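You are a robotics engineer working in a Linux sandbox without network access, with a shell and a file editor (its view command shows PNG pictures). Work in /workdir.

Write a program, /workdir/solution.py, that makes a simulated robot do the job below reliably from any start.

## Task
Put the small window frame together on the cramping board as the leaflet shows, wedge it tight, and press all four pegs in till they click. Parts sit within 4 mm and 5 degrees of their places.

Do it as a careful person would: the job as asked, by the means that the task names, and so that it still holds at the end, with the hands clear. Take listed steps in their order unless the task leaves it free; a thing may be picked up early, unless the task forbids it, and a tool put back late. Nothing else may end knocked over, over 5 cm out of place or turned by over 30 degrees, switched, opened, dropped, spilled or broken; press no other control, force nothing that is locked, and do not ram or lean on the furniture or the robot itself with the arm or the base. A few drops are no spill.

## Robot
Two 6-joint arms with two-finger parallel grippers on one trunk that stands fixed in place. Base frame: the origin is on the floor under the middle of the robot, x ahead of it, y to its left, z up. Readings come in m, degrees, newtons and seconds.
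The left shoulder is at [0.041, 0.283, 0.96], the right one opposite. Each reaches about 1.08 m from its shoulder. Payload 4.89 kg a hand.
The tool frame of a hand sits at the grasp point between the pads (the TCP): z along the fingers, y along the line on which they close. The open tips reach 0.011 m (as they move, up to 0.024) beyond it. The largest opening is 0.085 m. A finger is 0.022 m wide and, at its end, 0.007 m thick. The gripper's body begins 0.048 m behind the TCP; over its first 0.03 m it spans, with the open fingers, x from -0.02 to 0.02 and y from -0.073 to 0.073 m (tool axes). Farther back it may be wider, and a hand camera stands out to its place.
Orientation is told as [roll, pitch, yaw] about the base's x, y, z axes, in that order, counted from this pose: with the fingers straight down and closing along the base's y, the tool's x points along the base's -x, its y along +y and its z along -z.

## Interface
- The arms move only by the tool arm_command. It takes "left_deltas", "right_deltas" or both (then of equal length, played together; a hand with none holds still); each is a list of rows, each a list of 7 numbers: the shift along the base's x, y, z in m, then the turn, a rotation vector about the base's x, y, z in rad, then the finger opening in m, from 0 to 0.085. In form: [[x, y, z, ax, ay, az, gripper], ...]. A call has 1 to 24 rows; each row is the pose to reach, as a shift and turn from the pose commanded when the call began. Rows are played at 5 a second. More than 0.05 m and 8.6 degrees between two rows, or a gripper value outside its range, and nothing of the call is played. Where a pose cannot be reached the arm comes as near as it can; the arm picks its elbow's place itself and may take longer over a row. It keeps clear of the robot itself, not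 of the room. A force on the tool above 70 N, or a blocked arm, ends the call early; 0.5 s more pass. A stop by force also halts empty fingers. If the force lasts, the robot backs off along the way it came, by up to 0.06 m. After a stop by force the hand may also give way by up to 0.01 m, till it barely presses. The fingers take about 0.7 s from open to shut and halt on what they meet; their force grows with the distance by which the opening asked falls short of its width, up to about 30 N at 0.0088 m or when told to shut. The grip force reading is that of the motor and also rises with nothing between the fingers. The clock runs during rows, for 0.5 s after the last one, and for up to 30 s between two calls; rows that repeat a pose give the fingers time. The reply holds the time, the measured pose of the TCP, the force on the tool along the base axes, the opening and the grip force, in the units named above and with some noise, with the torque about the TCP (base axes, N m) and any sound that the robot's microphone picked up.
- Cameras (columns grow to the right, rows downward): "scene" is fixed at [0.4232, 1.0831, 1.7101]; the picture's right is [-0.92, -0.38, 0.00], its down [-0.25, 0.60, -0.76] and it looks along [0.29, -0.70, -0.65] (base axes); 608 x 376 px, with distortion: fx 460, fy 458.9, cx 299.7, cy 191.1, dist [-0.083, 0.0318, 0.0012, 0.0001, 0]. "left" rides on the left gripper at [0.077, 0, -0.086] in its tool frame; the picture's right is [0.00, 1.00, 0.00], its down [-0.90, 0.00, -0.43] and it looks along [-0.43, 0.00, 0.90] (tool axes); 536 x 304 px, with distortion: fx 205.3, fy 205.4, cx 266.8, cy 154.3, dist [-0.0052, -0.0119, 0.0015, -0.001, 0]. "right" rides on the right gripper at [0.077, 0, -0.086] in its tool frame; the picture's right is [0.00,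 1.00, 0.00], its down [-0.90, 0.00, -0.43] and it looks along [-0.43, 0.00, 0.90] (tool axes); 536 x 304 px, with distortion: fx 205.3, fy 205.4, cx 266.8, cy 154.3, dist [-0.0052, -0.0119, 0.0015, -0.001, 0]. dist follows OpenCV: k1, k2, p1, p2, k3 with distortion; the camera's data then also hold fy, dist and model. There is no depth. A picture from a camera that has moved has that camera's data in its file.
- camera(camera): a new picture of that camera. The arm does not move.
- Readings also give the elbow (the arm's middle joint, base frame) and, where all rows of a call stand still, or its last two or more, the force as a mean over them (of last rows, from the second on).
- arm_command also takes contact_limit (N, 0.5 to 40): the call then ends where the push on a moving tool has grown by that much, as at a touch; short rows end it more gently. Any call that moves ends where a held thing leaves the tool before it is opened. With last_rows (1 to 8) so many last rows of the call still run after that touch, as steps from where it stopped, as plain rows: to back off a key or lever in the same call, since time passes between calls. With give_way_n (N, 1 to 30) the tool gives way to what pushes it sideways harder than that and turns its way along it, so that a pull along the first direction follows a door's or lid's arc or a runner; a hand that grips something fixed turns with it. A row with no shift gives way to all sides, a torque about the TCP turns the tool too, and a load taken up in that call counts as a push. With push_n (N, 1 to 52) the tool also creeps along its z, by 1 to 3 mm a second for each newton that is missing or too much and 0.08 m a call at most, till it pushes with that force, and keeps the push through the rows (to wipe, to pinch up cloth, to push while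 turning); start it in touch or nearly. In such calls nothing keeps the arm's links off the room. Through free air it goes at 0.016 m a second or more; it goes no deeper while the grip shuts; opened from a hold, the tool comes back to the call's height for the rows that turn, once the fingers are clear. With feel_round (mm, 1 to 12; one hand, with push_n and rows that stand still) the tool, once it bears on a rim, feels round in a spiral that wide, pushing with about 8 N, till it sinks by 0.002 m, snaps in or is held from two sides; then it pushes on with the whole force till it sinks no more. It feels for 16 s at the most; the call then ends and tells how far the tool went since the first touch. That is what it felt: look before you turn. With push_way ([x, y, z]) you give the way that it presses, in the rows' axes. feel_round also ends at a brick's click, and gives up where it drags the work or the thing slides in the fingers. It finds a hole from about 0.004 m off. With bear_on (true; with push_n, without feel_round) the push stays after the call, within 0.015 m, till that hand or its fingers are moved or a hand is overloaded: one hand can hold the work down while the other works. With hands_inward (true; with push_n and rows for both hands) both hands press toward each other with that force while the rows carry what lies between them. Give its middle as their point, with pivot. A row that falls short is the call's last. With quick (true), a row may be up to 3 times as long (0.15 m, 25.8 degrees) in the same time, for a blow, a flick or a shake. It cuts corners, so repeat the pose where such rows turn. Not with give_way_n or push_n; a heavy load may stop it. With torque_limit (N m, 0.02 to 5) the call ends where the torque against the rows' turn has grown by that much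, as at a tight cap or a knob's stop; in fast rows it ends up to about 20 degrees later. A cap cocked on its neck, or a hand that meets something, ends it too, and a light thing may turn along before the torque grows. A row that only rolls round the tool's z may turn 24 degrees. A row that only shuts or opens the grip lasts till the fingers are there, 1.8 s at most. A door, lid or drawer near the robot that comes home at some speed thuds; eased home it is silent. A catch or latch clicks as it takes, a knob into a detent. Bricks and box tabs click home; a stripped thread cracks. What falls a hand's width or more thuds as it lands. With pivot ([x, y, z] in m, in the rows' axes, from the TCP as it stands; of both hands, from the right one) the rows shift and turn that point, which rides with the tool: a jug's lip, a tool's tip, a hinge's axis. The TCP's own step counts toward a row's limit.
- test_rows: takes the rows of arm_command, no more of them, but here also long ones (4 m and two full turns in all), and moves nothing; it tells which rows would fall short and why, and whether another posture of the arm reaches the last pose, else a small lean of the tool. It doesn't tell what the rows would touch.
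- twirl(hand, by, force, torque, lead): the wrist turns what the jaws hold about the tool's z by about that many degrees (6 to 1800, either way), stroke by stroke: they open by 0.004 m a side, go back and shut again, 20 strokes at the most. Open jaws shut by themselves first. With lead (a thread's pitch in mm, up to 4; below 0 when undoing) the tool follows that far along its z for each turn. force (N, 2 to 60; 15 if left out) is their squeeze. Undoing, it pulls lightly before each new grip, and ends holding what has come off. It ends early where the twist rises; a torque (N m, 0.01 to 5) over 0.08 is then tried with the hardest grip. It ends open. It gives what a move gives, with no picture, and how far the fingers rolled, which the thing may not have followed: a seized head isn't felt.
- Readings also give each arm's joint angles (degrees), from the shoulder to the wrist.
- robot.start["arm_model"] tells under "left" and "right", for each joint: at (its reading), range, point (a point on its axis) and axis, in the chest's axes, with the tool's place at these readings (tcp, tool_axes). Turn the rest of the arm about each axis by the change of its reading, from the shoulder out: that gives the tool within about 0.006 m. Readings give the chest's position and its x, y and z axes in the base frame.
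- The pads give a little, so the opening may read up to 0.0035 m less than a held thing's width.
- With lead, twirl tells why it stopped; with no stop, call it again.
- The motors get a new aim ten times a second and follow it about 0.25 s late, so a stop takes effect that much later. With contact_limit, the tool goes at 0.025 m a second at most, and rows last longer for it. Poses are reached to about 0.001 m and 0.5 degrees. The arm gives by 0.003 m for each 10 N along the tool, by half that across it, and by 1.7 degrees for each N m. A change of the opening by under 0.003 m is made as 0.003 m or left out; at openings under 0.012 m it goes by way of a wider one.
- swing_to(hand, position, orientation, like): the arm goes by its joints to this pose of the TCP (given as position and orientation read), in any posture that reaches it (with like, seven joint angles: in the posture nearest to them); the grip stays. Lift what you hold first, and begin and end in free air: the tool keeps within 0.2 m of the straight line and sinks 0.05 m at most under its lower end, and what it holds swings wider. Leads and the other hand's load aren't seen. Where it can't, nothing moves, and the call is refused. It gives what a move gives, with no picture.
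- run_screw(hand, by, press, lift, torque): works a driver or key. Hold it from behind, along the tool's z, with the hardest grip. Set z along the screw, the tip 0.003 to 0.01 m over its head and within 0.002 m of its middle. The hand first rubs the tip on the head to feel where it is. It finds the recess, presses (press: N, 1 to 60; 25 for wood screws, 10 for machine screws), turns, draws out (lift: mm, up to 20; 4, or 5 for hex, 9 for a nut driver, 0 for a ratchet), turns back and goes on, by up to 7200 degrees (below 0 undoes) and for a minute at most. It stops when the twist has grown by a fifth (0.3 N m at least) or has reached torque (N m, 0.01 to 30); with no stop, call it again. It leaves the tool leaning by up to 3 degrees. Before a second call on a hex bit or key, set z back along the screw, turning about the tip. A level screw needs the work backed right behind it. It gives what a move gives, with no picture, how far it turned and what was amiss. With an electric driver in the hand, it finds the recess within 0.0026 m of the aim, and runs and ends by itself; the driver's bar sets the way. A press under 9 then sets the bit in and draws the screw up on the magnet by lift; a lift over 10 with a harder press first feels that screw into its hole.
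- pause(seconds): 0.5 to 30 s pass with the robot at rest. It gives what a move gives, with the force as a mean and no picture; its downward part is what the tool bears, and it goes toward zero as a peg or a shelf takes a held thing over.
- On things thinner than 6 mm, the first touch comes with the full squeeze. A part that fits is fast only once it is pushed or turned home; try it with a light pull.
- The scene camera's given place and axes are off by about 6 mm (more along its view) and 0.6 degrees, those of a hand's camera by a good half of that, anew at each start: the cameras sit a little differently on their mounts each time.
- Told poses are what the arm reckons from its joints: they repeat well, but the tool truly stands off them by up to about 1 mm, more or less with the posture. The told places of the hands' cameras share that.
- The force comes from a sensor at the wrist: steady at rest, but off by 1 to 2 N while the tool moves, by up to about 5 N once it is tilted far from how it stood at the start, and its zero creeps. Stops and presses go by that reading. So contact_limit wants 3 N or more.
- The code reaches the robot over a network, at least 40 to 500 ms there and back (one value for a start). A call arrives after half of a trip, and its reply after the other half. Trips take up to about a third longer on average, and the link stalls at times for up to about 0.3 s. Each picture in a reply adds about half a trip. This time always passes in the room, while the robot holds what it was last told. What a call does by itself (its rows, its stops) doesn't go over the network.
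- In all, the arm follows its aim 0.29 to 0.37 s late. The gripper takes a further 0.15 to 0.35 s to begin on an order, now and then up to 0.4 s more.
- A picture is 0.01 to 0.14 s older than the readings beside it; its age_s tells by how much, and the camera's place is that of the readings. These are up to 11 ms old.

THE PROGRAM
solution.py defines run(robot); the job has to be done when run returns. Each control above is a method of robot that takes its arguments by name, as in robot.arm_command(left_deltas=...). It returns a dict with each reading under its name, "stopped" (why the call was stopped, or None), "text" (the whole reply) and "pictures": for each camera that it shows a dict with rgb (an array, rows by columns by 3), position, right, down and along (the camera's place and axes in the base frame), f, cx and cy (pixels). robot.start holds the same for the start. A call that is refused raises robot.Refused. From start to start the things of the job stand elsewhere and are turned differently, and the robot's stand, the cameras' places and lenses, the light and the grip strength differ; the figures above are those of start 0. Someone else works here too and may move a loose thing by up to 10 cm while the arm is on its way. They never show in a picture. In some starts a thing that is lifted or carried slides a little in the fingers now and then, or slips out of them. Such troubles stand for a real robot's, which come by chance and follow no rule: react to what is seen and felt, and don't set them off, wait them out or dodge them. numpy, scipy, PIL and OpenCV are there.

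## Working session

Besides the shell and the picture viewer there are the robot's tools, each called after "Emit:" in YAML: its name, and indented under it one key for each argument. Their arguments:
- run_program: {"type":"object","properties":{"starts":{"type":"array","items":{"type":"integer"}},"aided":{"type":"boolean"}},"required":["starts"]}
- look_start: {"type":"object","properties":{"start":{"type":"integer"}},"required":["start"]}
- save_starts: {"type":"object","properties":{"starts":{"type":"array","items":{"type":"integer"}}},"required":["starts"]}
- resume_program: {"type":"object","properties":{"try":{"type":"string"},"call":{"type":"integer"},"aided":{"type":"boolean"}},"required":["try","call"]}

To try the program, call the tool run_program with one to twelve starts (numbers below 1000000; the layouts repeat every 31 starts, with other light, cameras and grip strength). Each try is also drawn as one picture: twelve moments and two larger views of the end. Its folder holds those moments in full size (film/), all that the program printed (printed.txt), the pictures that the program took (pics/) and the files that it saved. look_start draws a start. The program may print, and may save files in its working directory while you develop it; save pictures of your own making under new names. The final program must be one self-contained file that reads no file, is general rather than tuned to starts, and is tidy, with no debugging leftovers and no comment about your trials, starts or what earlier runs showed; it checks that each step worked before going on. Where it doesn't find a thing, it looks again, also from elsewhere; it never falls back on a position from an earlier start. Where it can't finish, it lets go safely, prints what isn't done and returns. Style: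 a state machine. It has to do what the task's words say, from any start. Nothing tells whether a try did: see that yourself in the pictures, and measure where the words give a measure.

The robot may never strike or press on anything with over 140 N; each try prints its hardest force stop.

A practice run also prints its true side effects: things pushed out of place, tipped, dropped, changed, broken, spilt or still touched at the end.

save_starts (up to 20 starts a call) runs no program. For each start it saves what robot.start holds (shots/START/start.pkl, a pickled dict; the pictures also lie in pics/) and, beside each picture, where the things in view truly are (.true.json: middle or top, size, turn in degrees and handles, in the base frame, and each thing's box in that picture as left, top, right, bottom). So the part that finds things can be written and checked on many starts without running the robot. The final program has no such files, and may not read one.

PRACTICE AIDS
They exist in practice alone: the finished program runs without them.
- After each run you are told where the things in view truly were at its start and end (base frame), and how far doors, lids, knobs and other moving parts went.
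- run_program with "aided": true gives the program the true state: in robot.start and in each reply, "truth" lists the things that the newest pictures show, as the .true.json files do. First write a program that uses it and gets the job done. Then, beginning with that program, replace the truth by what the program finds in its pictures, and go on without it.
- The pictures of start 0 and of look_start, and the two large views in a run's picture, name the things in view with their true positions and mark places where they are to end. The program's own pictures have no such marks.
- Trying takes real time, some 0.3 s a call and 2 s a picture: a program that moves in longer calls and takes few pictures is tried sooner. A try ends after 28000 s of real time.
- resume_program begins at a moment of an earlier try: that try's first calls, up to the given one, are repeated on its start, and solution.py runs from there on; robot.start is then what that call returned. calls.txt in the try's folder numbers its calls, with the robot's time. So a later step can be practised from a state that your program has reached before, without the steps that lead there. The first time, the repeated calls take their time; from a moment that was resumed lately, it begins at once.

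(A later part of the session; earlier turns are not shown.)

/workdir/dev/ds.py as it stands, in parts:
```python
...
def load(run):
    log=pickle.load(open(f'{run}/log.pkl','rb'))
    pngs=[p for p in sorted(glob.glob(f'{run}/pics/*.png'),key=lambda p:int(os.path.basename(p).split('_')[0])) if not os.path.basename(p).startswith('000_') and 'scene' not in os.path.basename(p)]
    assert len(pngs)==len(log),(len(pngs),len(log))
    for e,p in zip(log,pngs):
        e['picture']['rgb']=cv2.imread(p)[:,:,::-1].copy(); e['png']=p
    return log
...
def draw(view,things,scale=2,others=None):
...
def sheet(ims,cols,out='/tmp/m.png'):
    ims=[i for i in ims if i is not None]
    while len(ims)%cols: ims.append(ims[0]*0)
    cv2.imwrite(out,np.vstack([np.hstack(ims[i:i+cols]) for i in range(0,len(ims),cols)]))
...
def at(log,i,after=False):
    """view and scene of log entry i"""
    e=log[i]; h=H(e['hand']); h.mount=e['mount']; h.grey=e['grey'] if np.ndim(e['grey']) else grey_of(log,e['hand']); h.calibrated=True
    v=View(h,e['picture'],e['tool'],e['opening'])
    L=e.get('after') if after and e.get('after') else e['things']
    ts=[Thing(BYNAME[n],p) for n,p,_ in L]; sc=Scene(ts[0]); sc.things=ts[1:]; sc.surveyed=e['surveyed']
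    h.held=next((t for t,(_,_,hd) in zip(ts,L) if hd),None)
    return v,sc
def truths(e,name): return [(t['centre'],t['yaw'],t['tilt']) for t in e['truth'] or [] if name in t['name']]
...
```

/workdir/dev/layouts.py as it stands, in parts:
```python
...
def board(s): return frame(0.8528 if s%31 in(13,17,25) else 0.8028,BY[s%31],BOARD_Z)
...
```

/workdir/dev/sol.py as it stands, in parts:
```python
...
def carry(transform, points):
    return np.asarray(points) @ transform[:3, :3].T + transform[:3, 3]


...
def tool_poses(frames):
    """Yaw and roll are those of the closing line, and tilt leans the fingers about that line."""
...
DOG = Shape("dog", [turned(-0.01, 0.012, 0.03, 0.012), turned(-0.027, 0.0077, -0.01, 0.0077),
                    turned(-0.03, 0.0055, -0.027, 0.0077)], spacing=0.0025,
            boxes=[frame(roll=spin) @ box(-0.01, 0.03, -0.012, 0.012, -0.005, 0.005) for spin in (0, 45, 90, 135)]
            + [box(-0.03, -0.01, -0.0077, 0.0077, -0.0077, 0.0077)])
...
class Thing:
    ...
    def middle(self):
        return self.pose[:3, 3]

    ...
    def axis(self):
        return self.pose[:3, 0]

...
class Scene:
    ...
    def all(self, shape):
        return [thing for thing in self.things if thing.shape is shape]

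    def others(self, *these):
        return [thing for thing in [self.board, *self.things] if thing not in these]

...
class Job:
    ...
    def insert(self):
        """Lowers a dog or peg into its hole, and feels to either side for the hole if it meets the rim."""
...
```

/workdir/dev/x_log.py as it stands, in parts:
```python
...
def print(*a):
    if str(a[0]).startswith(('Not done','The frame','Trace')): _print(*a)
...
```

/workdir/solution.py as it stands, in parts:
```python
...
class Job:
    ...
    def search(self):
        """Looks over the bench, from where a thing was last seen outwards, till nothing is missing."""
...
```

Emit:
run_program:
  starts: [61,62,63,64,65,66,67,68,69,70,71,72]
  aided: true

```text
start 61: the program ran to its end; ended at 941 s after 439 calls; force stops 0; side effects: none; picture: runs/021_start61/film.png
truly, at the start (base frame, m): frame stile middle [0.804, 0.103, 0.755], turned -170.0 degrees; frame rail middle [0.725, -0.403, 0.755], turned -2.0 degrees; cramp wedge middle [0.73, 0.309, 0.752], turned -135.0 degrees; frame stile middle [0.889, 0.202, 0.755], turned -179.0 degrees; frame rail middle [0.829, -0.546, 0.755], turned 86.0 degrees; cramp wedge middle [0.913, 0.405, 0.752], turned -5.0 degrees; round dog middle [0.966, -0.183, 0.77], turned -26.0 degrees; round dog middle [0.983, -0.267, 0.77], turned -11.0 degrees; frame peg middle [0.898, -0.349, 0.773], turned 6.0 degrees; frame peg middle [0.903, -0.393, 0.773], turned 6.0 degrees; frame peg middle [0.908, -0.437, 0.773], turned 6.0 degrees; frame peg middle [0.913, -0.48, 0.773], turned 6.0 degrees; baluster middle [0.738, 0.58, 0.829], turned -90.0 degrees; peg block middle [0.929, -0.412, 0.752], turned -84.0 degrees
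truly, at the end (base frame, m): frame stile middle [0.908, -0.13, 0.777], turned 90.0 degrees; frame rail middle [0.833, -0.035, 0.777], turned 0.0 degrees; cramp wedge middle [0.728, -0.212, 0.774], turned -95.0 degrees; frame stile middle [0.758, -0.13, 0.777], turned -90.0 degrees; frame rail middle [0.833, -0.225, 0.777], turned -180.0 degrees; round dog middle [0.705, -0.215, 0.772], turned -4.0 degrees; frame peg middle [0.763, -0.225, 0.791], turned 15.0 degrees; frame peg middle [0.903, -0.035, 0.791], turned -100.0 degrees; frame peg middle [0.903, -0.225, 0.791], turned 21.0 degrees; frame peg middle [0.763, -0.035, 0.791], turned 29.0 degrees
The frame is together, wedged and pegged.

start 62: the program ran to its end; ended at 776 s after 325 calls; force stops 0; side effects: none; picture: runs/021_start62/film.png
truly, at the start (base frame, m): frame stile middle [0.801, 0.255, 0.755], turned 166.0 degrees; frame rail middle [0.723, -0.202, 0.755], turned -178.0 degrees; cramp wedge middle [0.73, 0.524, 0.752], turned -32.0 degrees; frame stile middle [0.797, 0.356, 0.755], turned -179.0 degrees; frame rail middle [0.728, -0.336, 0.755], turned 47.0 degrees; cramp wedge middle [0.875, 0.472, 0.752], turned 18.0 degrees; round dog middle [1.006, -0.205, 0.77], turned 105.0 degrees; round dog middle [0.94, -0.216, 0.77], turned -174.0 degrees; frame peg middle [0.881, -0.275, 0.773], turned -13.0 degrees; frame peg middle [0.871, -0.318, 0.773], turned -13.0 degrees; frame peg middle [0.861, -0.361, 0.773], turned -13.0 degrees; frame peg middle [0.851, -0.404, 0.773], turned -13.0 degrees; peg block middle [0.889, -0.345, 0.752], turned -103.0 degrees; baluster middle [0.738, 0.73, 0.829], turned -90.0 degrees
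truly, at the end (base frame, m): frame stile middle [0.908, 0.02, 0.777], turned 90.0 degrees; frame rail middle [0.833, -0.075, 0.777], turned -180.0 degrees; cramp wedge middle [0.746, 0.323, 0.75], turned -54.0 degrees; frame stile middle [0.758, 0.019, 0.777], turned -90.0 degrees; frame rail middle [0.833, 0.115, 0.777], turned 0.0 degrees; cramp wedge middle [0.728, 0.107, 0.774], turned -95.0 degrees; round dog middle [0.706, -0.065, 0.772], turned 117.0 degrees; round dog middle [0.705, 0.105, 0.772], turned -138.0 degrees; frame peg middle [0.871, -0.318, 0.773], turned -13.0 degrees; frame peg middle [0.861, -0.361, 0.773], turned -13.0 degrees; frame peg middle [0.851, -0.404, 0.773], turned -13.0 degrees; power switch middle [0.394, -0.67, 0.875], turned to 90.0 degrees (shut 0.0, open 90.0); planer plug middle [0.433, -0.61, 0.62], turned -90.0 degrees
truly, parts that move: power switch turns from 0 (shut) to 90 (open) degrees: 90 at the start, 90 to 90 on the way, 90 at the end
Not done: right wedge, far left peg, far right peg, near left peg, near right peg

start 63: the program ran to its end; ended at 1280 s after 531 calls; force stops 0; side effects: none; picture: runs/021_start63/film.png
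truly, at the start (base frame, m): frame stile middle [0.768, 0.305, 0.755], turned 17.0 degrees; frame rail middle [0.747, -0.151, 0.755], turned 6.0 degrees; cramp wedge middle [0.712, 0.601, 0.752], turned 114.0 degrees; frame stile middle [0.808, 0.4, 0.755], turned 180.0 degrees; frame rail middle [0.675, -0.318, 0.755], turned 105.0 degrees; cramp wedge middle [0.768, 0.49, 0.752], turned -12.0 degrees; round dog middle [0.831, -0.297, 0.77], turned 61.0 degrees; round dog middle [0.807, -0.246, 0.77], turned 122.0 degrees; frame peg middle [0.889, -0.174, 0.773], turned 0.0 degrees; frame peg middle [0.889, -0.218, 0.773], turned 0.0 degrees; frame peg middle [0.889, -0.262, 0.773], turned 0.0 degrees; frame peg middle [0.889, -0.306, 0.773], turned 0.0 degrees; peg block middle [0.913, -0.24, 0.752], turned -90.0 degrees
truly, at the end (base frame, m): frame stile middle [0.758, 0.068, 0.777], turned -90.0 degrees; frame rail middle [0.833, -0.026, 0.777], turned 0.0 degrees; cramp wedge middle [0.728, -0.013, 0.774], turned -95.0 degrees; frame stile middle [0.908, 0.069, 0.777], turned 90.0 degrees; frame rail middle [0.833, 0.164, 0.777], turned -180.0 degrees; cramp wedge middle [0.728, 0.157, 0.774], turned -95.0 degrees; round dog middle [0.705, -0.015, 0.772], turned 79.0 degrees; round dog middle [0.705, 0.155, 0.772], turned 147.0 degrees; frame peg middle [0.903, -0.026, 0.791], turned 0.0 degrees; frame peg middle [0.763, 0.163, 0.791], turned 27.0 degrees; frame peg middle [0.903, 0.164, 0.791], turned 28.0 degrees; power switch middle [0.394, -0.62, 0.875], turned to 90.0 degrees (shut 0.0, open 90.0); planer plug middle [0.433, -0.56, 0.62], turned -90.0 degrees
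truly, parts that move: power switch turns from 0 (shut) to 90 (open) degrees: 90 at the start, 90 to 90 on the way, 90 at the end
The frame is together, wedged and pegged.

start 64: the program ran to its end; ended at 988 s after 499 calls; force stops 0; side effects: none; picture: runs/021_start64/film.png
truly, at the start (base frame, m): frame stile middle [0.842, 0.151, 0.755], turned 166.0 degrees; frame rail middle [0.729, -0.358, 0.755], turned -4.0 degrees; cramp wedge middle [0.877, 0.388, 0.752], turned -12.0 degrees; frame stile middle [0.911, 0.264, 0.755], turned -177.0 degrees; frame rail middle [0.762, -0.47, 0.755], turned -161.0 degrees; cramp wedge middle [0.865, 0.332, 0.752], turned 1.0 degrees; round dog middle [0.996, -0.304, 0.77], turned -125.0 degrees; round dog middle [0.892, -0.288, 0.752], turned -93.0 degrees; frame peg middle [0.889, -0.326, 0.773], turned 0.0 degrees; frame peg middle [0.889, -0.37, 0.773], turned 0.0 degrees; frame peg middle [0.889, -0.414, 0.773], turned 0.0 degrees; frame peg middle [0.889, -0.458, 0.773], turned 0.0 degrees; baluster middle [0.738, 0.63, 0.829], turned -90.0 degrees; drilled block middle [0.738, 0.63, 0.752], turned -90.0 degrees
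truly, at the end (base frame, m): frame stile middle [0.758, -0.08, 0.777], turned -90.0 degrees; frame rail middle [0.833, 0.015, 0.777], turned 0.0 degrees; cramp wedge middle [0.728, -0.162, 0.774], turned -95.0 degrees; frame stile middle [0.908, -0.081, 0.777], turned 90.0 degrees; frame rail middle [0.833, -0.175, 0.777], turned 180.0 degrees; cramp wedge middle [0.728, 0.007, 0.774], turned -95.0 degrees; round dog middle [0.705, 0.005, 0.772], turned -97.0 degrees; round dog middle [0.705, -0.165, 0.772], turned -178.0 degrees; frame peg middle [0.903, -0.176, 0.791], turned 5.0 degrees; frame peg middle [0.763, 0.015, 0.791], turned 51.0 degrees; frame peg middle [0.903, 0.014, 0.791], turned 40.0 degrees; frame peg middle [0.919, -0.286, 0.745], turned 123.0 degrees; baluster middle [0.738, 0.63, 0.829], turned -90.0 degrees; drilled block middle [0.738, 0.63, 0.752], turned -90.0 degrees
Not done: near right peg

start 65: the program ran to its end; ended at 1494 s after 633 calls; force stops 0; side effects: none; picture: runs/021_start65/film.png
truly, at the start (base frame, m): frame stile middle [0.816, 0.197, 0.755], turned 4.0 degrees; frame rail middle [0.729, -0.28, 0.755], turned 6.0 degrees; cramp wedge middle [0.793, 0.467, 0.752], turned 8.0 degrees; frame stile middle [0.808, 0.276, 0.755], turned 177.0 degrees; frame rail middle [0.74, -0.444, 0.755], turned 78.0 degrees; cramp wedge middle [0.871, 0.383, 0.752], turned 2.0 degrees; round dog middle [0.84, -0.353, 0.77], turned 9.0 degrees; round dog middle [0.894, -0.47, 0.77], turned -143.0 degrees; frame peg middle [1.013, -0.267, 0.773], turned -30.0 degrees; frame peg middle [0.991, -0.306, 0.773], turned -30.0 degrees; frame peg middle [0.969, -0.344, 0.773], turned -30.0 degrees; frame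 peg middle [0.947, -0.382, 0.773], turned -30.0 degrees
truly, at the end (base frame, m): frame stile middle [0.758, -0.029, 0.777], turned -90.0 degrees; frame rail middle [0.833, 0.066, 0.777], turned 0.0 degrees; cramp wedge middle [0.728, -0.112, 0.774], turned -95.0 degrees; frame stile middle [0.908, -0.03, 0.777], turned 90.0 degrees; frame rail middle [0.833, -0.124, 0.777], turned -180.0 degrees; cramp wedge middle [0.728, 0.057, 0.774], turned -95.0 degrees; round dog middle [0.705, -0.115, 0.772], turned 14.0 degrees; round dog middle [0.705, 0.055, 0.772], turned -116.0 degrees; frame peg middle [0.763, 0.066, 0.791], turned -6.0 degrees; frame peg middle [0.903, 0.065, 0.791], turned 0.0 degrees; frame peg middle [0.903, -0.125, 0.791], turned -24.0 degrees; frame peg middle [0.763, -0.124, 0.791], turned -115.0 degrees; power switch middle [0.394, -0.72, 0.875], turned to 90.0 degrees (shut 0.0, open 90.0); planer plug middle [0.433, -0.66, 0.62], turned -90.0 degrees
truly, parts that move: power switch turns from 0 (shut) to 90 (open) degrees: 90 at the start, 90 to 90 on the way, 90 at the end
The frame is together, wedged and pegged.

start 66: the program ran to its end; ended at 1121 s after 505 calls; force stops 0; side effects: none; picture: runs/021_start66/film.png
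truly, at the start (base frame, m): frame stile middle [0.77, 0.301, 0.755], turned 19.0 degrees; frame rail middle [0.717, -0.231, 0.755], turned -13.0 degrees; cramp wedge middle [0.794, 0.443, 0.752], turned -2.0 degrees; frame stile middle [0.787, 0.58, 0.755], turned -4.0 degrees; frame rail middle [0.769, -0.404, 0.755], turned -104.0 degrees; cramp wedge middle [1.091, 0.359, 0.752], turned 125.0 degrees; round dog middle [0.978, -0.093, 0.77], turned -96.0 degrees; round dog middle [1.056, -0.347, 0.77], turned -132.0 degrees; frame peg middle [0.879, -0.212, 0.773], turned -3.0 degrees; frame peg middle [0.877, -0.256, 0.773], turned -3.0 degrees; frame peg middle [0.875, -0.3, 0.773], turned -3.0 degrees; frame peg middle [0.873, -0.344, 0.773], turned -3.0 degrees; peg block middle [0.9, -0.279, 0.752], turned -93.0 degrees
truly, at the end (base frame, m): frame stile middle [0.908, 0.02, 0.777], turned 90.0 degrees; frame rail middle [0.833, 0.115, 0.777], turned 0.0 degrees; cramp wedge middle [0.728, 0.107, 0.774], turned -95.0 degrees; frame stile middle [0.758, 0.02, 0.777], turned -90.0 degrees; frame rail middle [0.833, -0.075, 0.777], turned -180.0 degrees; cramp wedge middle [0.728, -0.062, 0.774], turned -95.0 degrees; round dog middle [0.705, 0.105, 0.772], turned -123.0 degrees; round dog middle [0.705, -0.065, 0.772], turned -121.0 degrees; frame peg middle [0.763, 0.115, 0.791], turned 23.0 degrees; frame peg middle [0.763, -0.075, 0.791], turned 22.0 degrees; frame peg middle [0.903, 0.115, 0.791], turned 39.0 degrees; power switch middle [0.394, -0.67, 0.875], turned to 90.0 degrees (shut 0.0, open 90.0); planer plug middle [0.433, -0.61, 0.62], turned -90.0 degrees
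truly, parts that move: power switch turns from 0 (shut) to 90 (open) degrees: 90 at the start, 90 to 90 on the way, 90 at the end
The frame is together, wedged and pegged.

start 67: the program ran to its end; ended at 1015 s after 439 calls; force stops 0; side effects: none; picture: runs/021_start67/film.png
truly, at the start (base frame, m): frame stile middle [0.814, 0.151, 0.755], turned 175.0 degrees; frame rail middle [0.764, -0.298, 0.755], turned 10.0 degrees; cramp wedge middle [0.749, 0.367, 0.752], turned -29.0 degrees; frame stile middle [0.796, 0.235, 0.755], turned -179.0 degrees; frame rail middle [0.783, -0.435, 0.755], turned -7.0 degrees; cramp wedge middle [0.887, 0.332, 0.752], turned 81.0 degrees; round dog middle [0.834, -0.517, 0.77], turned -60.0 degrees; round dog middle [0.979, -0.181, 0.77], turned -100.0 degrees; frame peg middle [0.966, -0.331, 0.773], turned -8.0 degrees; frame peg middle [0.96, -0.375, 0.773], turned -8.0 degrees; frame peg middle [0.954, -0.419, 0.773], turned -8.0 degrees; frame peg middle [0.947, -0.462, 0.773], turned -8.0 degrees
truly, at the end (base frame, m): frame stile middle [0.908, -0.08, 0.777], turned 90.0 degrees; frame rail middle [0.833, -0.174, 0.777], turned 0.0 degrees; cramp wedge middle [0.728, 0.007, 0.774], turned -95.0 degrees; frame stile middle [0.758, -0.079, 0.777], turned -90.0 degrees; frame rail middle [0.833, 0.016, 0.777], turned 0.0 degrees; cramp wedge middle [0.728, -0.163, 0.774], turned -95.0 degrees; round dog middle [0.705, 0.005, 0.772], turned -7.0 degrees; round dog middle [0.705, -0.165, 0.772], turned -91.0 degrees; frame peg middle [0.763, -0.174, 0.791], turned -5.0 degrees; frame peg middle [0.763, 0.016, 0.791], turned -36.0 degrees; frame peg middle [0.903, -0.175,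 0.791], turned 15.0 degrees; frame peg middle [0.903, 0.015, 0.791], turned 21.0 degrees
truly, parts that move: power switch turns from 0 (shut) to 90 (open) degrees: 90 at the start, 90 to 90 on the way, 90 at the end
The frame is together, wedged and pegged.

start 68: the program ran to its end; ended at 879 s after 437 calls; force stops 0; side effects: none; picture: runs/021_start68/film.png
truly, at the start (base frame, m): frame stile middle [0.844, 0.207, 0.755], turned -4.0 degrees; frame rail middle [0.735, -0.304, 0.755], turned -26.0 degrees; cramp wedge middle [0.811, 0.356, 0.752], turned -156.0 degrees; frame stile middle [0.827, 0.278, 0.755], turned 179.0 degrees; frame rail middle [0.743, -0.482, 0.755], turned 62.0 degrees; cramp wedge middle [1.001, 0.345, 0.752], turned 171.0 degrees; round dog middle [0.952, -0.506, 0.77], turned 31.0 degrees; round dog middle [1.079, -0.392, 0.77], turned 65.0 degrees; frame peg middle [0.881, -0.271, 0.773], turned 6.0 degrees; frame peg middle [0.886, -0.314, 0.773], turned 6.0 degrees; frame peg middle [0.891, -0.358, 0.773], turned 6.0 degrees; frame peg middle [0.895, -0.402, 0.773], turned 6.0 degrees
truly, at the end (base frame, m): frame stile middle [0.758, -0.03, 0.777], turned -90.0 degrees; frame rail middle [0.833, 0.065, 0.777], turned 0.0 degrees; cramp wedge middle [0.728, 0.057, 0.774], turned -95.0 degrees; frame stile middle [0.908, -0.031, 0.777], turned 90.0 degrees; frame rail middle [0.833, -0.125, 0.777], turned 0.0 degrees; cramp wedge middle [0.728, -0.112, 0.774], turned -95.0 degrees; round dog middle [0.705, 0.055, 0.772], turned 83.0 degrees; round dog middle [0.705, -0.115, 0.772], turned 91.0 degrees; frame peg middle [0.903, -0.126, 0.791], turned 18.0 degrees; frame peg middle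 [0.763, -0.125, 0.791], turned 22.0 degrees; frame peg middle [0.763, 0.065, 0.791], turned 42.0 degrees; frame peg middle [0.903, 0.064, 0.791], turned 41.0 degrees; planer plug middle [0.433, -0.66, 0.62], turned -90.0 degrees
truly, parts that move: power switch turns from 0 (shut) to 90 (open) degrees: 90 at the start, 90 to 90 on the way, 90 at the end
The frame is together, wedged and pegged.

start 69: the program ran to its end; ended at 2027 s after 861 calls; force stops 0; side effects: frame peg on the floor; picture: runs/021_start69/film.png
truly, at the start (base frame, m): frame stile middle [0.943, 0.212, 0.755], turned -95.0 degrees; frame rail middle [0.764, -0.353, 0.755], turned -13.0 degrees; cramp wedge middle [0.72, 0.221, 0.752], turned -84.0 degrees; frame stile middle [0.862, 0.236, 0.755], turned 90.0 degrees; frame rail middle [0.783, -0.51, 0.755], turned -112.0 degrees; cramp wedge middle [0.727, 0.379, 0.752], turned 139.0 degrees; round dog middle [0.944, -0.325, 0.77], turned -117.0 degrees; round dog middle [1.134, -0.377, 0.77], turned 86.0 degrees; frame peg middle [0.91, -0.408, 0.773], turned -1.0 degrees; frame peg middle [0.91, -0.452, 0.773], turned -1.0 degrees; frame peg middle [0.909, -0.496, 0.773], turned -1.0 degrees; frame peg middle [0.909, -0.54, 0.773], turned -1.0 degrees; baluster middle [0.738, 0.58, 0.829], turned -90.0 degrees
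truly, at the end (base frame, m): frame stile middle [0.758, -0.13, 0.777], turned -90.0 degrees; frame rail middle [0.833, -0.225, 0.777], turned 0.0 degrees; cramp wedge middle [0.728, -0.043, 0.774], turned -95.0 degrees; frame stile middle [0.908, -0.13, 0.777], turned 90.0 degrees; frame rail middle [0.833, -0.035, 0.777], turned -180.0 degrees; cramp wedge middle [0.728, -0.212, 0.774], turned -95.0 degrees; round dog middle [0.705, -0.045, 0.772], turned -11.0 degrees; round dog middle [0.705, -0.215, 0.772], turned 80.0 degrees; frame peg middle [0.763, -0.035, 0.791], turned 31.0 degrees; frame peg middle [0.903, -0.035, 0.791], turned -17.0 degrees; frame peg middle [0.418, -0.297, 0.005], turned -49.0 degrees; frame peg middle [0.903, -0.225, 0.791], turned 32.0 degrees; baluster middle [0.738, 0.58, 0.829], turned -90.0 degrees; drilled block middle [0.738, 0.58, 0.752], turned -90.0 degrees
Not done: near right peg

start 70: the program ran to its end; ended at 2580 s after 690 calls; force stops 0; side effects: frame dog on the floor; picture: runs/021_start70/film.png
truly, at the start (base frame, m): frame stile middle [0.784, 0.259, 0.755], turned -170.0 degrees; frame rail middle [0.701, -0.212, 0.755], turned 14.0 degrees; cramp wedge middle [0.694, 0.472, 0.752], turned -27.0 degrees; frame stile middle [0.876, 0.367, 0.755], turned 178.0 degrees; frame rail middle [0.697, -0.37, 0.755], turned 72.0 degrees; cramp wedge middle [0.846, 0.498, 0.752], turned 130.0 degrees; round dog middle [1.006, -0.298, 0.77], turned -84.0 degrees; round dog middle [1.051, -0.411, 0.77], turned -38.0 degrees; frame peg middle [0.842, -0.223, 0.773], turned 14.0 degrees; frame peg middle [0.853, -0.266, 0.773], turned 14.0 degrees; frame peg middle [0.864, -0.308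, 0.773], turned 14.0 degrees; frame peg middle [0.875, -0.351, 0.773], turned 14.0 degrees; peg block middle [0.882, -0.281, 0.752], turned -76.0 degrees
truly, at the end (base frame, m): frame stile middle [0.758, 0.021, 0.777], turned -90.0 degrees; frame rail middle [0.833, 0.116, 0.777], turned 0.0 degrees; cramp wedge middle [0.694, 0.472, 0.752], turned -27.0 degrees; frame stile middle [0.908, 0.02, 0.777], turned 90.0 degrees; frame rail middle [0.833, -0.074, 0.777], turned 0.0 degrees; cramp wedge middle [0.846, 0.498, 0.752], turned 130.0 degrees; round dog middle [0.179, 0.82, 0.012], turned 37.0 degrees; round dog middle [0.705, 0.105, 0.772], turned -8.0 degrees; frame peg middle [0.842, -0.223, 0.773], turned 14.0 degrees; frame peg middle [0.853, -0.266, 0.773], turned 14.0 degrees; frame peg middle [0.864, -0.308, 0.773], turned 14.0 degrees; frame peg middle [0.875, -0.351, 0.773], turned 14.0 degrees; power switch middle [0.394, -0.67, 0.875], turned to 90.0 degrees (shut 0.0, open 90.0); planer plug middle [0.433, -0.61, 0.62], turned -90.0 degrees; baluster middle [0.738, 0.73, 0.829], turned -90.0 degrees
truly, parts that move: power switch turns from 0 (shut) to 90 (open) degrees: 90 at the start, 90 to 90 on the way, 90 at the end
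Not done: right dog, left wedge, right wedge, far left peg, far right peg, near left peg, near right peg

start 71: the program ran to its end; ended at 1673 s after 613 calls; force stops 0; side effects: none; picture: runs/021_start71/film.png
truly, at the start (base frame, m): frame stile middle [0.872, 0.278, 0.755], turned -179.0 degrees; frame rail middle [0.72, -0.152, 0.755], turned 8.0 degrees; cramp wedge middle [0.716, 0.584, 0.752], turned -178.0 degrees; frame stile middle [0.887, 0.439, 0.755], turned 172.0 degrees; frame rail middle [0.74, -0.283, 0.755], turned -132.0 degrees; cramp wedge middle [0.951, 0.59, 0.752], turned -30.0 degrees; round dog middle [0.984, -0.231, 0.77], turned -119.0 degrees; round dog middle [0.793, -0.417, 0.77], turned -158.0 degrees; frame peg middle [0.889, -0.174, 0.773], turned 0.0 degrees; frame peg middle [0.889, -0.218, 0.773], turned 0.0 degrees; frame peg middle [0.889, -0.262, 0.773], turned 0.0 degrees; frame peg middle [0.889, -0.306, 0.773], turned 0.0 degrees; power switch middle [0.394, -0.62, 0.875], turned to 90.0 degrees (shut 0.0, open 90.0); peg block middle [0.913, -0.24, 0.752], turned -90.0 degrees
truly, at the end (base frame, m): frame stile middle [0.758, 0.071, 0.777], turned -90.0 degrees; frame rail middle [0.833, -0.025, 0.777], turned 0.0 degrees; cramp wedge middle [0.728, 0.158, 0.774], turned -95.0 degrees; frame stile middle [0.908, 0.07, 0.777], turned 90.0 degrees; frame rail middle [0.833, 0.166, 0.777], turned 180.0 degrees; cramp wedge middle [0.728, -0.012, 0.774], turned -95.0 degrees; round dog middle [0.705, -0.015, 0.772], turned -99.0 degrees; round dog middle [0.705, 0.155, 0.772], turned -25.0 degrees; frame peg middle [0.763, 0.166, 0.791], turned 143.0 degrees; frame peg middle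 [0.903, -0.025, 0.791], turned -67.0 degrees; frame peg middle [0.703, -0.2, 0.745], turned 46.0 degrees; power switch middle [0.394, -0.62, 0.875], turned to 90.0 degrees (shut 0.0, open 90.0); planer plug middle [0.433, -0.56, 0.62], turned -90.0 degrees
truly, parts that move: power switch turns from 0 (shut) to 90 (open) degrees: 90 at the start, 90 to 90 on the way, 90 at the end
Not done: near right peg

start 72: the program ran to its end; ended at 907 s after 477 calls; force stops 0; side effects: none; picture: runs/021_start72/film.png
truly, at the start (base frame, m): frame stile middle [0.763, 0.218, 0.755], turned -17.0 degrees; frame rail middle [0.733, -0.285, 0.755], turned -4.0 degrees; cramp wedge middle [0.702, 0.433, 0.752], turned 30.0 degrees; frame stile middle [0.914, 0.338, 0.755], turned -3.0 degrees; frame rail middle [0.758, -0.42, 0.755], turned -150.0 degrees; cramp wedge middle [0.966, 0.456, 0.752], turned -37.0 degrees; round dog middle [0.826, -0.223, 0.77], turned -64.0 degrees; round dog middle [1.095, -0.352, 0.77], turned 12.0 degrees; frame peg middle [0.893, -0.311, 0.773], turned 6.0 degrees; frame peg middle [0.898, -0.355, 0.773], turned 6.0 degrees; frame peg middle [0.903, -0.399, 0.773], turned 6.0 degrees; frame peg middle [0.907, -0.442, 0.773], turned 6.0 degrees; peg block middle [0.924, -0.374, 0.752], turned -84.0 degrees
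truly, at the end (base frame, m): frame stile middle [0.758, -0.029, 0.777], turned -90.0 degrees; frame rail middle [0.833, 0.065, 0.777], turned 0.0 degrees; cramp wedge middle [0.728, 0.058, 0.774], turned -95.0 degrees; frame stile middle [0.908, -0.03, 0.777], turned 90.0 degrees; frame rail middle [0.833, -0.125, 0.777], turned 180.0 degrees; cramp wedge middle [0.728, -0.113, 0.774], turned -95.0 degrees; round dog middle [0.705, 0.055, 0.772], turned -35.0 degrees; round dog middle [0.705, -0.115, 0.772], turned 25.0 degrees; frame peg middle [0.893, -0.311, 0.773], turned 6.0 degrees; frame peg middle [0.91, -0.215, 0.749], turned -127.0 degrees; frame peg middle [0.892, -0.243, 0.745], turned -6.0 degrees; frame peg middle [0.903, 0.065, 0.791], turned -36.0 degrees; power switch middle [0.394, -0.72, 0.875], turned to 90.0 degrees (shut 0.0, open 90.0); baluster middle [0.738, 0.68, 0.829], turned -90.0 degrees; planer plug middle [0.433, -0.66, 0.62], turned -90.0 degrees
truly, parts that move: power switch turns from 0 (shut) to 90 (open) degrees: 90 at the start, 90 to 90 on the way, 90 at the end
Not done: far right peg, near left peg, near right peg
```

```bash
cd /workdir; cat dev/tr.py; grep -n "wedge" runs/021_start62/trace.txt | head -5; awk '/bring right wedge/{f=1} f' runs/021_start62/trace.txt | cut -c1-230 | head -50; echo; awk '/bring right dog/{f=1} f' runs/021_start70/trace.txt | cut -c1-230 | head -24
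```

```text
# tr.py run [from_call] [n]: compact trace
import sys,re
L=open(f'/workdir/runs/{sys.argv[1]}/trace.txt').read().splitlines(); a=int(sys.argv[2]) if len(sys.argv)>2 else 0; n=int(sys.argv[3]) if len(sys.argv)>3 else 60
out=[]
for l in L:
    m=re.match(r'\[(\d+) (\d+)s\] *(.*)',l)
    if m and int(m.group(1))<a: continue
    t=(m.group(1)+' '+m.group(3)) if m else l
    out.append(re.sub(r'(?<=\d)\.0(?=[,\]])','',t).replace(', ',',')[:170])
print('\n'.join(out[:n]))
12:[37 72s]   found wedge [0.729, 0.523, 0.752] [0.85, -0.52, -0.0] 0.94 pic 16
13:[37 72s]   found wedge [0.875, 0.471, 0.752] [0.95, 0.31, -0.0] 0.92 pic 16
61:[215 489s] bring left wedge pic 52
64:[223 509s] put_down left wedge pic 54
67:[234 533s] drive_wedge left wedge [-23.4, -70.7, -0.0] 15.6 pic 56
[248 562s] bring right wedge pic 60
[250 567s]    plan left transfer 0.2 [0.74, 0.516, 0.769, -31.578, 0.0, -0.0] [0.704, -0.145, 0.791, -107.952, 0.0, 0.0]
[255 578s]    grip 23.7 1.0 0.48 [-0.0, -0.5, -0.0]
[255 578s] put_down right wedge pic 62
[257 585s]   ! [] stopped in row 19 (left hand): the held thing left the tool; the commanded pose is now the
[257 585s]   TROUBLE the wedge slipped from the fingers
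[257 585s] recover right wedge pic 62
[258 586s] search right wedge pic 62
[265 598s]   recall wedge [0.72, 0.273, 0.808] 0.0 False
[265 598s]   found wedge [0.746, 0.322, 0.749] [0.59, -0.8, 0.07] 0.89 pic 64
[271 624s]    confirm wedge [0.746, 0.322, 0.749] [(0.99, [0.747, 0.323, 0.749], [0.6, -0.8, 0.07]), (0.91, [0.747, 0.323, 0.749], [0.6, -0.8, 0.07])]
[271 624s] bring right wedge pic 68
[271 624s] drag right wedge [19.1, 389.1, -25.0] 41.4 pic 68
[271 624s]   TROUBLE there is no way to get at the wedge
[271 624s] recover right wedge pic 68
[275 636s] bring right wedge pic 70
[275 636s] drag right wedge [19.2, 389.0, -25.0] 41.5 pic 70
[275 636s]   TROUBLE there is no way to get at the wedge
[275 636s] recover right wedge pic 70
[279 646s] bring right wedge pic 72
[279 646s] drag right wedge [19.3, 388.8, -25.0] 41.4 pic 72
[279 646s]   TROUBLE there is no way to get at the wedge
[279 646s] recover right wedge pic 72
[283 658s] bring right wedge pic 74
[283 658s] drag right wedge [19.3, 388.9, -25.0] 41.4 pic 74
[283 658s]   TROUBLE there is no way to get at the wedge
[283 658s] recover right wedge pic 74
[287 670s] bring right wedge pic 76
[287 670s] drag right wedge [19.3, 388.9, -25.0] 41.5 pic 76
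[287 670s]   TROUBLE there is no way to get at the wedge
[287 670s] recover right wedge pic 76
[291 682s] bring right wedge pic 78
[291 682s] drag right wedge [19.3, 388.9, -25.0] 41.4 pic 78
[291 682s]   TROUBLE there is no way to get at the wedge
[291 682s] recover right wedge pic 78
[295 693s] bring right wedge pic 80
[295 693s] drag right wedge [19.3, 388.9, -25.0] 41.4 pic 80
[295 693s]   TROUBLE there is no way to get at the wedge
[295 693s] recover right wedge pic 80
[299 704s] bring right wedge pic 82
[299 704s] drag right wedge [19.3, 388.8, -25.0] 41.4 pic 82
[299 704s]   TROUBLE there is no way to get at the wedge
[299 704s] recover right wedge pic 82
[303 715s] bring right wedge pic 84
[303 715s] drag right wedge [19.3, 388.9, -25.0] 41.4 pic 84
[303 715s]   TROUBLE there is no way to get at the wedge
[303 715s] recover right wedge pic 84
[307 726s] bring right wedge pic 86
[307 726s] drag right wedge [19.3, 388.9, -25.0] 41.5 pic 86
[307 726s]   TROUBLE there is no way to get at the wedge

[655 2528s] bring right dog pic 231
[655 2528s] drag right dog [317.8, 240.2, -20.0] 90.0 pic 231
[655 2528s]   TROUBLE there is no way to get at the dog
[655 2528s] recover right dog pic 231
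[660 2540s] bring right dog pic 233
[660 2540s] drag right dog [317.6, 237.4, -20.0] 90.0 pic 233
[660 2540s]   TROUBLE there is no way to get at the dog
[660 2540s] recover right dog pic 233
[664 2544s] bring right dog pic 235
[664 2544s] drag right dog [317.7, 235.1, -20.0] 90.0 pic 235
[664 2544s]   TROUBLE there is no way to get at the dog
[664 2544s] recover right dog pic 235
[668 2549s] bring right dog pic 237
[668 2549s] drag right dog [317.5, 233.9, -20.0] 90.0 pic 237
[668 2549s]   TROUBLE there is no way to get at the dog
[668 2549s] recover right dog pic 237
[672 2553s] bring right dog pic 239
[672 2553s] drag right dog [317.5, 234.7, -20.0] 90.0 pic 239
[672 2553s]   TROUBLE there is no way to get at the dog
[672 2553s] recover right dog pic 239
[676 2558s] bring right dog pic 241
[676 2558s] drag right dog [317.5, 234.7, -20.0] 90.0 pic 241
[676 2558s]   TROUBLE there is no way to get at the dog
[676 2558s] recover right dog pic 241
```

```bash
cd /workdir; n=$(grep -m1 "left dog" runs/021_start70/trace.txt | sed 's/^\[\([0-9]*\).*/\1/'); python dev/tr.py 021_start70 $n 45; ls runs/021_start70 runs/021_start70/film; grep -n "" runs/021_start70/calls.txt | sed -n "$n,$((n+12))p" | cut -c1-200
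```

```text
178 bring left dog pic 46
181 plan right transfer 0.5 [1.002,-0.298,0.803,5.576,15,-0] [0.701,0.103,0.805,31.826,15,-0]
185 insert left dog pic 47
191 insert 0.0 16.7 [-0.2,-0.4,-0.9]
195 insert 0.003 20.1 [0.7,0.2,1.7]
198 insert -0.003 19.7 [0.6,0.2,1.1]
200 steady 0.86 0.89 [-0.6,0.2,0.5] [0.1,2.3,0]
202 insert 0.0 18.0 [0.6,0,-0.4]
205 insert 0.003 20.2 [0.8,0.9,1.4]
208 insert -0.003 17.3 [1.2,0.9,-0.7]
209 TROUBLE the dog did not go into its hole
209 recover left dog pic 49
209 put_down left dog pic 49
211 ! [] stopped in row 12 (right hand): the held thing left the tool; the commanded pose is now th
211 TROUBLE the dog slipped from the fingers
211 recover left dog pic 49
212 ! ['heard: thud'] 
212 search left dog pic 49
213 ! ['heard: thud'] 
219 recall dog [0.701,-0.06,0.813] 0.0 False
223 found dog [0.827,0.167,0.774] [-1,-0.02,-0] 0.79 pic 53
230 confirm dog [0.827,0.167,0.774] [(0,[0.828,0.166,0.774],[-1,-0.04,-0]),(-0.08,[0.829,0.166,0.768],[-0.99,-0.12,-0.1])]
232 found dog [0.996,0.006,0.752] [0.27,0.96,-0] 0.86 pic 57
239 confirm dog [0.996,0.006,0.752] [(0,[0.998,0.008,0.752],[0.13,0.99,0]),(-0.08,[0.998,0.008,0.751],[0.2,0.98,-0.04])]
241 found dog [0.992,-0.042,0.752] [0.08,1,-0] 0.85 pic 61
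249 confirm dog [0.992,-0.042,0.752] [(0,[0.992,-0.041,0.752],[-0.04,1,0]),(-0.08,[0.993,-0.042,0.751],[0.1,0.98,-0.16])]
258 found dog [0.988,0.028,0.752] [-0.16,0.99,-0] 0.68 pic 68
265 confirm dog [0.988,0.028,0.752] [(0,[0.991,0.028,0.752],[-0.11,0.99,0]),(-0.08,[0.99,0.028,0.753],[-0.08,0.99,-0.08])]
286 found dog [0.821,0.499,0.752] [0.77,-0.63,0] 0.65 pic 79
292 confirm dog [0.821,0.499,0.752] [(0,[0.822,0.499,0.752],[0.76,-0.65,-0]),(-0.08,[0.821,0.499,0.746],[0.74,-0.66,0.11])]
295 found dog [0.857,-0.35,0.776] [-0.17,0.98,0] 0.62 pic 83
301 confirm dog [0.857,-0.35,0.776] [(0.49,[0.859,-0.349,0.776],[-0.14,0.99,-0]),(0.48,[0.86,-0.348,0.762],[-0.15,0.99,-0.01])]
304 found dog [0.772,0.193,0.774] [-1,0.01,0] 0.64 pic 87
310 confirm dog [0.772,0.193,0.774] [(0,[0.767,0.188,0.774],[-0.99,-0.14,0]),(0.51,[0.772,0.191,0.759],[-1,-0.09,-0.01])]
316 found dog [0.724,0.692,0.752] [0.99,-0.11,0] 0.7 pic 92
322 confirm dog [0.724,0.692,0.752] [(0.43,[0.727,0.695,0.752],[0.99,-0.1,-0]),(-0.08,[0.726,0.694,0.751],[1,-0.03,0.03])]
324 found dog [0.714,0.693,0.752] [0.99,-0.16,0] 0.64 pic 96
330 confirm dog [0.714,0.693,0.752] [(0,[0.715,0.698,0.752],[1,-0.06,-0]),(-0.08,[0.715,0.696,0.75],[0.99,-0.14,-0.06])]
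334 found dog [1.295,0.256,0.752] [0.24,0.97,0] 0.78 pic 101
342 found dog [1.282,0.524,0.752] [-0.34,-0.94,-0] 0.64 pic 105
342 TROUBLE not to be found: dog
342 recover left dog pic 106
343 search left dog pic 106
349 found dog [0.823,-0.225,0.776] [-0.14,0.99,0] 0.64 pic 108
356 confirm dog [0.823,-0.225,0.776] [(0,[0.826,-0.223,0.776],[-0.15,0.99,0]),(-0.08,[0.824,-0.224,0.78],[-0.13,0.97,-0.19])]
runs/021_start70:
calls.txt
film
film.png
log.pkl
pics
printed.txt
solution.py
trace.txt

runs/021_start70/film:
00_0s.png
01_54s.png
02_141s.png
03_227s.png
04_347s.png
05_540s.png
06_877s.png
07_1087s.png
08_1370s.png
09_1702s.png
10_2123s.png
11_2580s.png
178:178 372.6 s camera
179:179 378.5 s arm_command
180:180 382.9 s arm_command
181:181 383.1 s camera
182:182 385.1 s arm_command
183:183 387.5 s arm_command
184:184 390.2 s arm_command
185:185 392.2 s arm_command
186:186 393.6 s arm_command
187:187 398.8 s arm_command
188:188 403.2 s arm_command
189:189 403.4 s camera
190:190 404.9 s arm_command
```

```bash
cd /workdir/dev; export OMP_NUM_THREADS=1; cat > /tmp/a.py <<'E'
import sys; sys.path.insert(0,'/workdir/dev')
from ds import *
np.set_printoptions(suppress=True,linewidth=200)
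log=load('../runs/021_start70'); ims=[]
for i in (46,47,48):
    v,sc=at(log,i,True)
    print(i,truths(log[i],'dog'),[(t.middle.round(4),t.axis.round(3)) for t in sc.all(DOG)],tool_poses(v.tool).round(3),v.opening, carry(sc.board.pose,[-.0975,.085,0]).round(4))
    ims.append(draw(v,sc.others(),2)[200:,250:830])
sheet(ims,2)
E
python /tmp/a.py
```

```text
46 [([1.006, -0.298, 0.77], -84.0, 0), ([1.051, -0.411, 0.77], -38.0, 0)] [(array([ 1.0057, -0.2976,  0.77  ]), array([0., 0., 1.])), (array([ 1.0497, -0.4104,  0.77  ]), array([0., 0., 1.]))] [ 0.987 -0.298  0.855  0.258 15.309  0.096] 0.085 [0.705  0.1055 0.762 ]
47 [([0.706, 0.106, 0.806], -58.0, 1), ([1.051, -0.411, 0.77], -38.0, 0)] [(array([0.7052, 0.1059, 0.8062]), array([-0.003, -0.002,  1.   ])), (array([ 1.0506, -0.4101,  0.77  ]), array([0., 0., 1.]))] [ 0.702  0.104  0.838 31.592 15.504  0.073] 0.0239 [0.7054 0.1054 0.762 ]
48 [([0.703, 0.104, 0.806], -58.0, 1), ([1.051, -0.411, 0.77], -38.0, 0)] [(array([0.7029, 0.1041, 0.8058]), array([0.   , 0.001, 1.   ])), (array([ 1.0504, -0.4104,  0.77  ]), array([0., 0., 1.]))] [ 0.699  0.102  0.838 31.615 15.247  0.056] 0.0239 [0.7052 0.1052 0.762 ]
```

View /tmp/m.png

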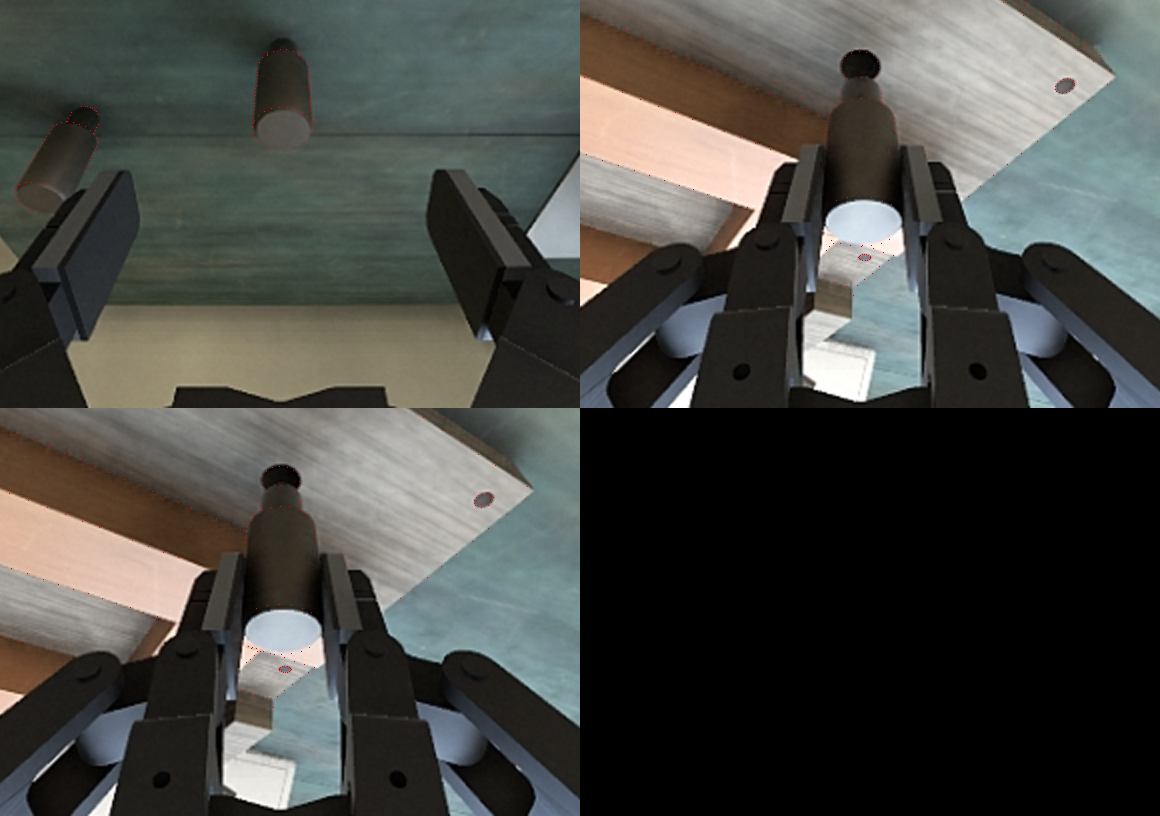

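```bash
cd /workdir; cat > /tmp/a.py <<'E'
import glob,re
for kind in('dog','peg'):
    seqs=[]
    for f in sorted(glob.glob('runs/02[01]_*/trace.txt')+glob.glob('runs/01[6-9]_*/trace.txt')):
        cur=None
        for l in open(f):
            if re.search(r'\] insert .*'+kind,l): cur=[]; seqs.append((f.split('/')[1],cur))
            elif re.search(r'\] \w',l): cur=None
            m=re.search(r'\]    insert (\S+) (\S+)',l)
            if m and cur is not None: cur.append(float(m.group(2)))
    print(kind,len(seqs),'first:',sorted(round(c[0]) for _,c in seqs if c))
    print([(r,c) for r,c in seqs if len(c)>1])
E
python /tmp/a.py; grep -h "pics\|feel_round" -l dev/*.py runs/*/solution.py | xargs grep -l feel_round
```

```text
dog 93 first: [1, 2, 2, 2, 2, 2, 2, 2, 2, 2, 2, 2, 2, 2, 2, 2, 2, 2, 2, 2, 2, 2, 2, 2, 2, 2, 2, 2, 2, 2, 2, 2, 2, 2, 2, 2, 2, 2, 2, 2, 2, 2, 2, 2, 2, 2, 2, 3, 3, 3, 3, 3, 3, 3, 3, 3, 3, 3, 3, 4, 16, 16, 17, 17, 17, 17, 17, 17, 17, 17, 18, 18, 18, 20, 20, 20]
[('016_start13', [16.8, 20.1, 18.2, 19.8, 19.6, 17.8]), ('016_start5', [16.5, 20.0, 19.7, 2.0]), ('016_start7', [20.2, 20.3, 1.8]), ('016_start7', [17.4, 20.3, 20.4, 2.3]), ('018_start11', [16.4, 20.1, 20.3, 2.6]), ('018_start14', [16.6, 19.9, 17.8, 17.8, 18.2, 17.1]), ('021_start65', [18.3, 20.1, 19.7, 17.2, 19.8, 19.7]), ('021_start65', [17.2, 20.1, 17.7, 19.8, 20.0, 19.7]), ('021_start65', [19.9, 19.9, 2.8]), ('021_start65', [17.5, 20.0, 2.2]), ('021_start66', [16.9, 20.3, 20.4, 3.7]), ('021_start69', [18.1, 21.7, 26.6, 22.6, 22.7, 10.9]), ('021_start70', [16.7, 20.1, 19.7, 18.0, 20.2, 17.3]), ('021_start70', [17.1, 20.0, 17.8, 3.6]), ('021_start71', [20.5, 20.7, 2.1]), ('021_start72', [16.9, 19.9, 20.0, 2.2])]
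peg 144 first: [1, 1, 1, 1, 1, 1, 1, 1, 1, 1, 2, 2, 2, 2, 2, 2, 2, 2, 2, 2, 2, 2, 2, 2, 2, 2, 2, 2, 2, 2, 2, 2, 2, 2, 2, 2, 2, 2, 2, 2, 2, 2, 2, 2, 2, 2, 2, 2, 2, 2, 2, 2, 2, 2, 2, 2, 2, 2, 2, 2, 2, 2, 2, 2, 2, 2, 2, 2, 2, 2, 2, 2, 2, 2, 2, 2, 2, 2, 2, 2, 2, 2, 2, 2, 2, 2, 2, 2, 2, 2, 2, 2, 2, 2, 2, 2, 2, 2, 2, 2, 2, 2, 2, 2, 2, 3, 3, 3, 3, 3, 3, 3, 4, 7, 11, 25]
[('021_start69', [24.9, 24.9, 24.9, 24.5, 24.9, 24.3])]
runs/015_start0/solution.py
runs/015_start3/solution.py
runs/015_start5/solution.py
runs/015_start6/solution.py
runs/015_start8/solution.py
runs/015_start9/solution.py
```

```bash
cd /workdir; grep -n "feel_round" -B22 -A14 runs/015_start0/solution.py | cut -c1-170 | head -90; grep -h -A4 "\] insert" runs/015_*/trace.txt | cut -c1-160 | head -50
```

```text
825-                return True
826-            self.aim = path[at]
827-            if arrived:
828-                return False
829-
830-    def move(self, pose, **options):
831-        return self.follow([pose], **options)
832-
833-    def shift(self, shift, **options):
834-        return self.move(shifted(self.aim, shift), **options)
835-
836-    def move_exactly(self, pose):
837-        """Moves in free air, and makes up for what the arm falls short."""
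838-        for _ in range(3):
839-            self.move(pose, step=0.02, rest=2)
840-            error = self.pose - self.aim
841-            if norm(error[:3]) < 0.0007 and abs(error[3:]).max() < 0.5:
842-                return
843-            self.aim = self.pose
844-
845-    def feel_for_hole(self):
846-        """Feels round on a hole's rim, and pushes the held thing in where it sinks."""
847:        self.command(np.zeros((2, 6)), push_n=10.0, feel_round=8.0, push_way=[0.0, 0.0, -1.0])
848-        self.aim = self.pose
849-
850-    def set_fingers(self, opening):
851-        self.opening = float(np.clip(opening, 0.0, OPEN))
852-        self.command(np.zeros((3, 6)))
853-
854-    def look(self):
855-        picture = self.robot.camera(camera=self.name)["pictures"][self.name]
856-        self.tool = camera_frame(picture) @ inv(self.lens)
857-        if self.held:
858-            self.held.pose = self.tool @ self.grasp
859-        return View(self, picture, self.tool, float(np.clip(self.width, 0.0, OPEN)))
860-
861-
[190 362s] insert left dog pic 48
[193 368s]    steady [1.01, 0.88, 0.82, 0.69, 0.77] [0.0, 0.0, 0.0] [0.0, -0.0, -0.0]
[195 372s]    insert 2.0 [-0.6, 0.4, -0.7]
[200 379s] bring right dog pic 50
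[202 383s]    plan right transfer 0.7 [1.0, -0.205, 0.802, 0.0, 20.0, 0.0] [0.701, -0.066, 0.804, 17.989, 20.0, 0.0]
--
[207 391s] insert right dog pic 52
[210 396s]    steady [1.12, 0.87, 0.87, 0.87, 0.87] [0.0, 0.0, 0.0] [0.0, -0.0, -0.0]
[212 401s]    insert 1.7 [-0.6, -0.8, -0.7]
[217 407s] bring left wedge pic 54
[220 414s]    plan left transfer 0.2 [0.886, 0.475, 0.769, 17.526, 0.0, 0.0] [0.701, 0.025, 0.791, -110.038, 0.0, -0.0]
--
[313 582s] insert far left peg pic 78
[316 588s]    steady [1.03, 0.8, 0.8, 0.81, 0.8] [0.0, 0.0, 0.0] [0.0, -0.0, -0.0]
[318 593s]    insert 2.0 [-0.2, -0.6, 0.8]
[323 599s] press_in far left peg [0.2, -0.4, 1.3] 0.1 pic 80
[333 620s]   ! ['heard: snap'] 
--
[345 642s] insert far right peg pic 84
[348 647s]    steady [1.03, 0.82, 0.83, 0.83, 0.81] [0.0, 0.0, 0.0] [-0.0, 0.0, -0.0]
[351 654s]    insert 1.8 [-0.5, 0.3, 1.3]
[356 660s] press_in far right peg [0.0, -0.4, 1.1] 0.2 pic 86
[365 675s]   ! ['heard: snap'] 
--
[376 693s] insert near left peg pic 90
[379 698s]    steady [0.8, 0.78, 0.88, 0.83, 0.69] [2.1, -0.6, -8.6] [-0.5, -5.8, -0.3]
[381 702s]    insert 15.2 [-0.2, 1.1, 1.3]
[382 712s]   ! [] stopped in row 2 (right hand): it sank and bears again, or is held from two sides; the com
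[382 712s]    feel [3.3, 0.0, 2.4] [-0.2, 0.8, 2.4] time: 712.3
--
[408 754s] insert near right peg pic 96
[411 759s]    steady [1.1, 0.85, 0.77, 0.52, 0.82] [0.0, 0.0, 0.0] [0.0, 0.0, -0.0]
[415 767s]    insert 1.7 [-1.0, 0.3, 1.3]
[420 773s] press_in near right peg [-0.3, -1.8, 1.0] 0.2 pic 98
[428 787s]   ! ['heard: snap'] 
--
[179 339s] insert left dog pic 46
[182 345s]    steady [0.83, 0.67, 0.7, 0.85, 0.66] [-2.7, -0.1, -0.6] [-0.2, 8.5, 0.3]
[185 350s]    insert 18.8 [-0.9, -0.7, 0.7]
[186 368s]    feel [-3.3, -6.5, 16.7] [0.7, -2.6, 7.5] time: 367.9
left_position: [0.5199, 0.4504, 1.0199]
--
[210 423s] insert right dog pic 52
[213 427s]    steady [0.98, 0.84, 0.84, 0.8, 0.82] [0.0, 0.0, 0.0] [0.0, 0.0, 0.0]
[216 433s]    insert 2.5 [0.3, -0.1, -1.1]
[221 440s] bring left wedge pic 54
[224 446s]    plan left transfer 0.2 [0.884, 0.383, 0.769, 1.945, 0.0, 0.0] [0.701, -0.024, 0.791, -110.06, -0.0, 0.0]
--
[179 355s] insert left dog pic 46
[182 361s]    steady [0.99, 0.77, 0.77, 0.8, 0.75] [0.0, 0.0, 0.0] [-0.0, -0.0, 0.0]
```

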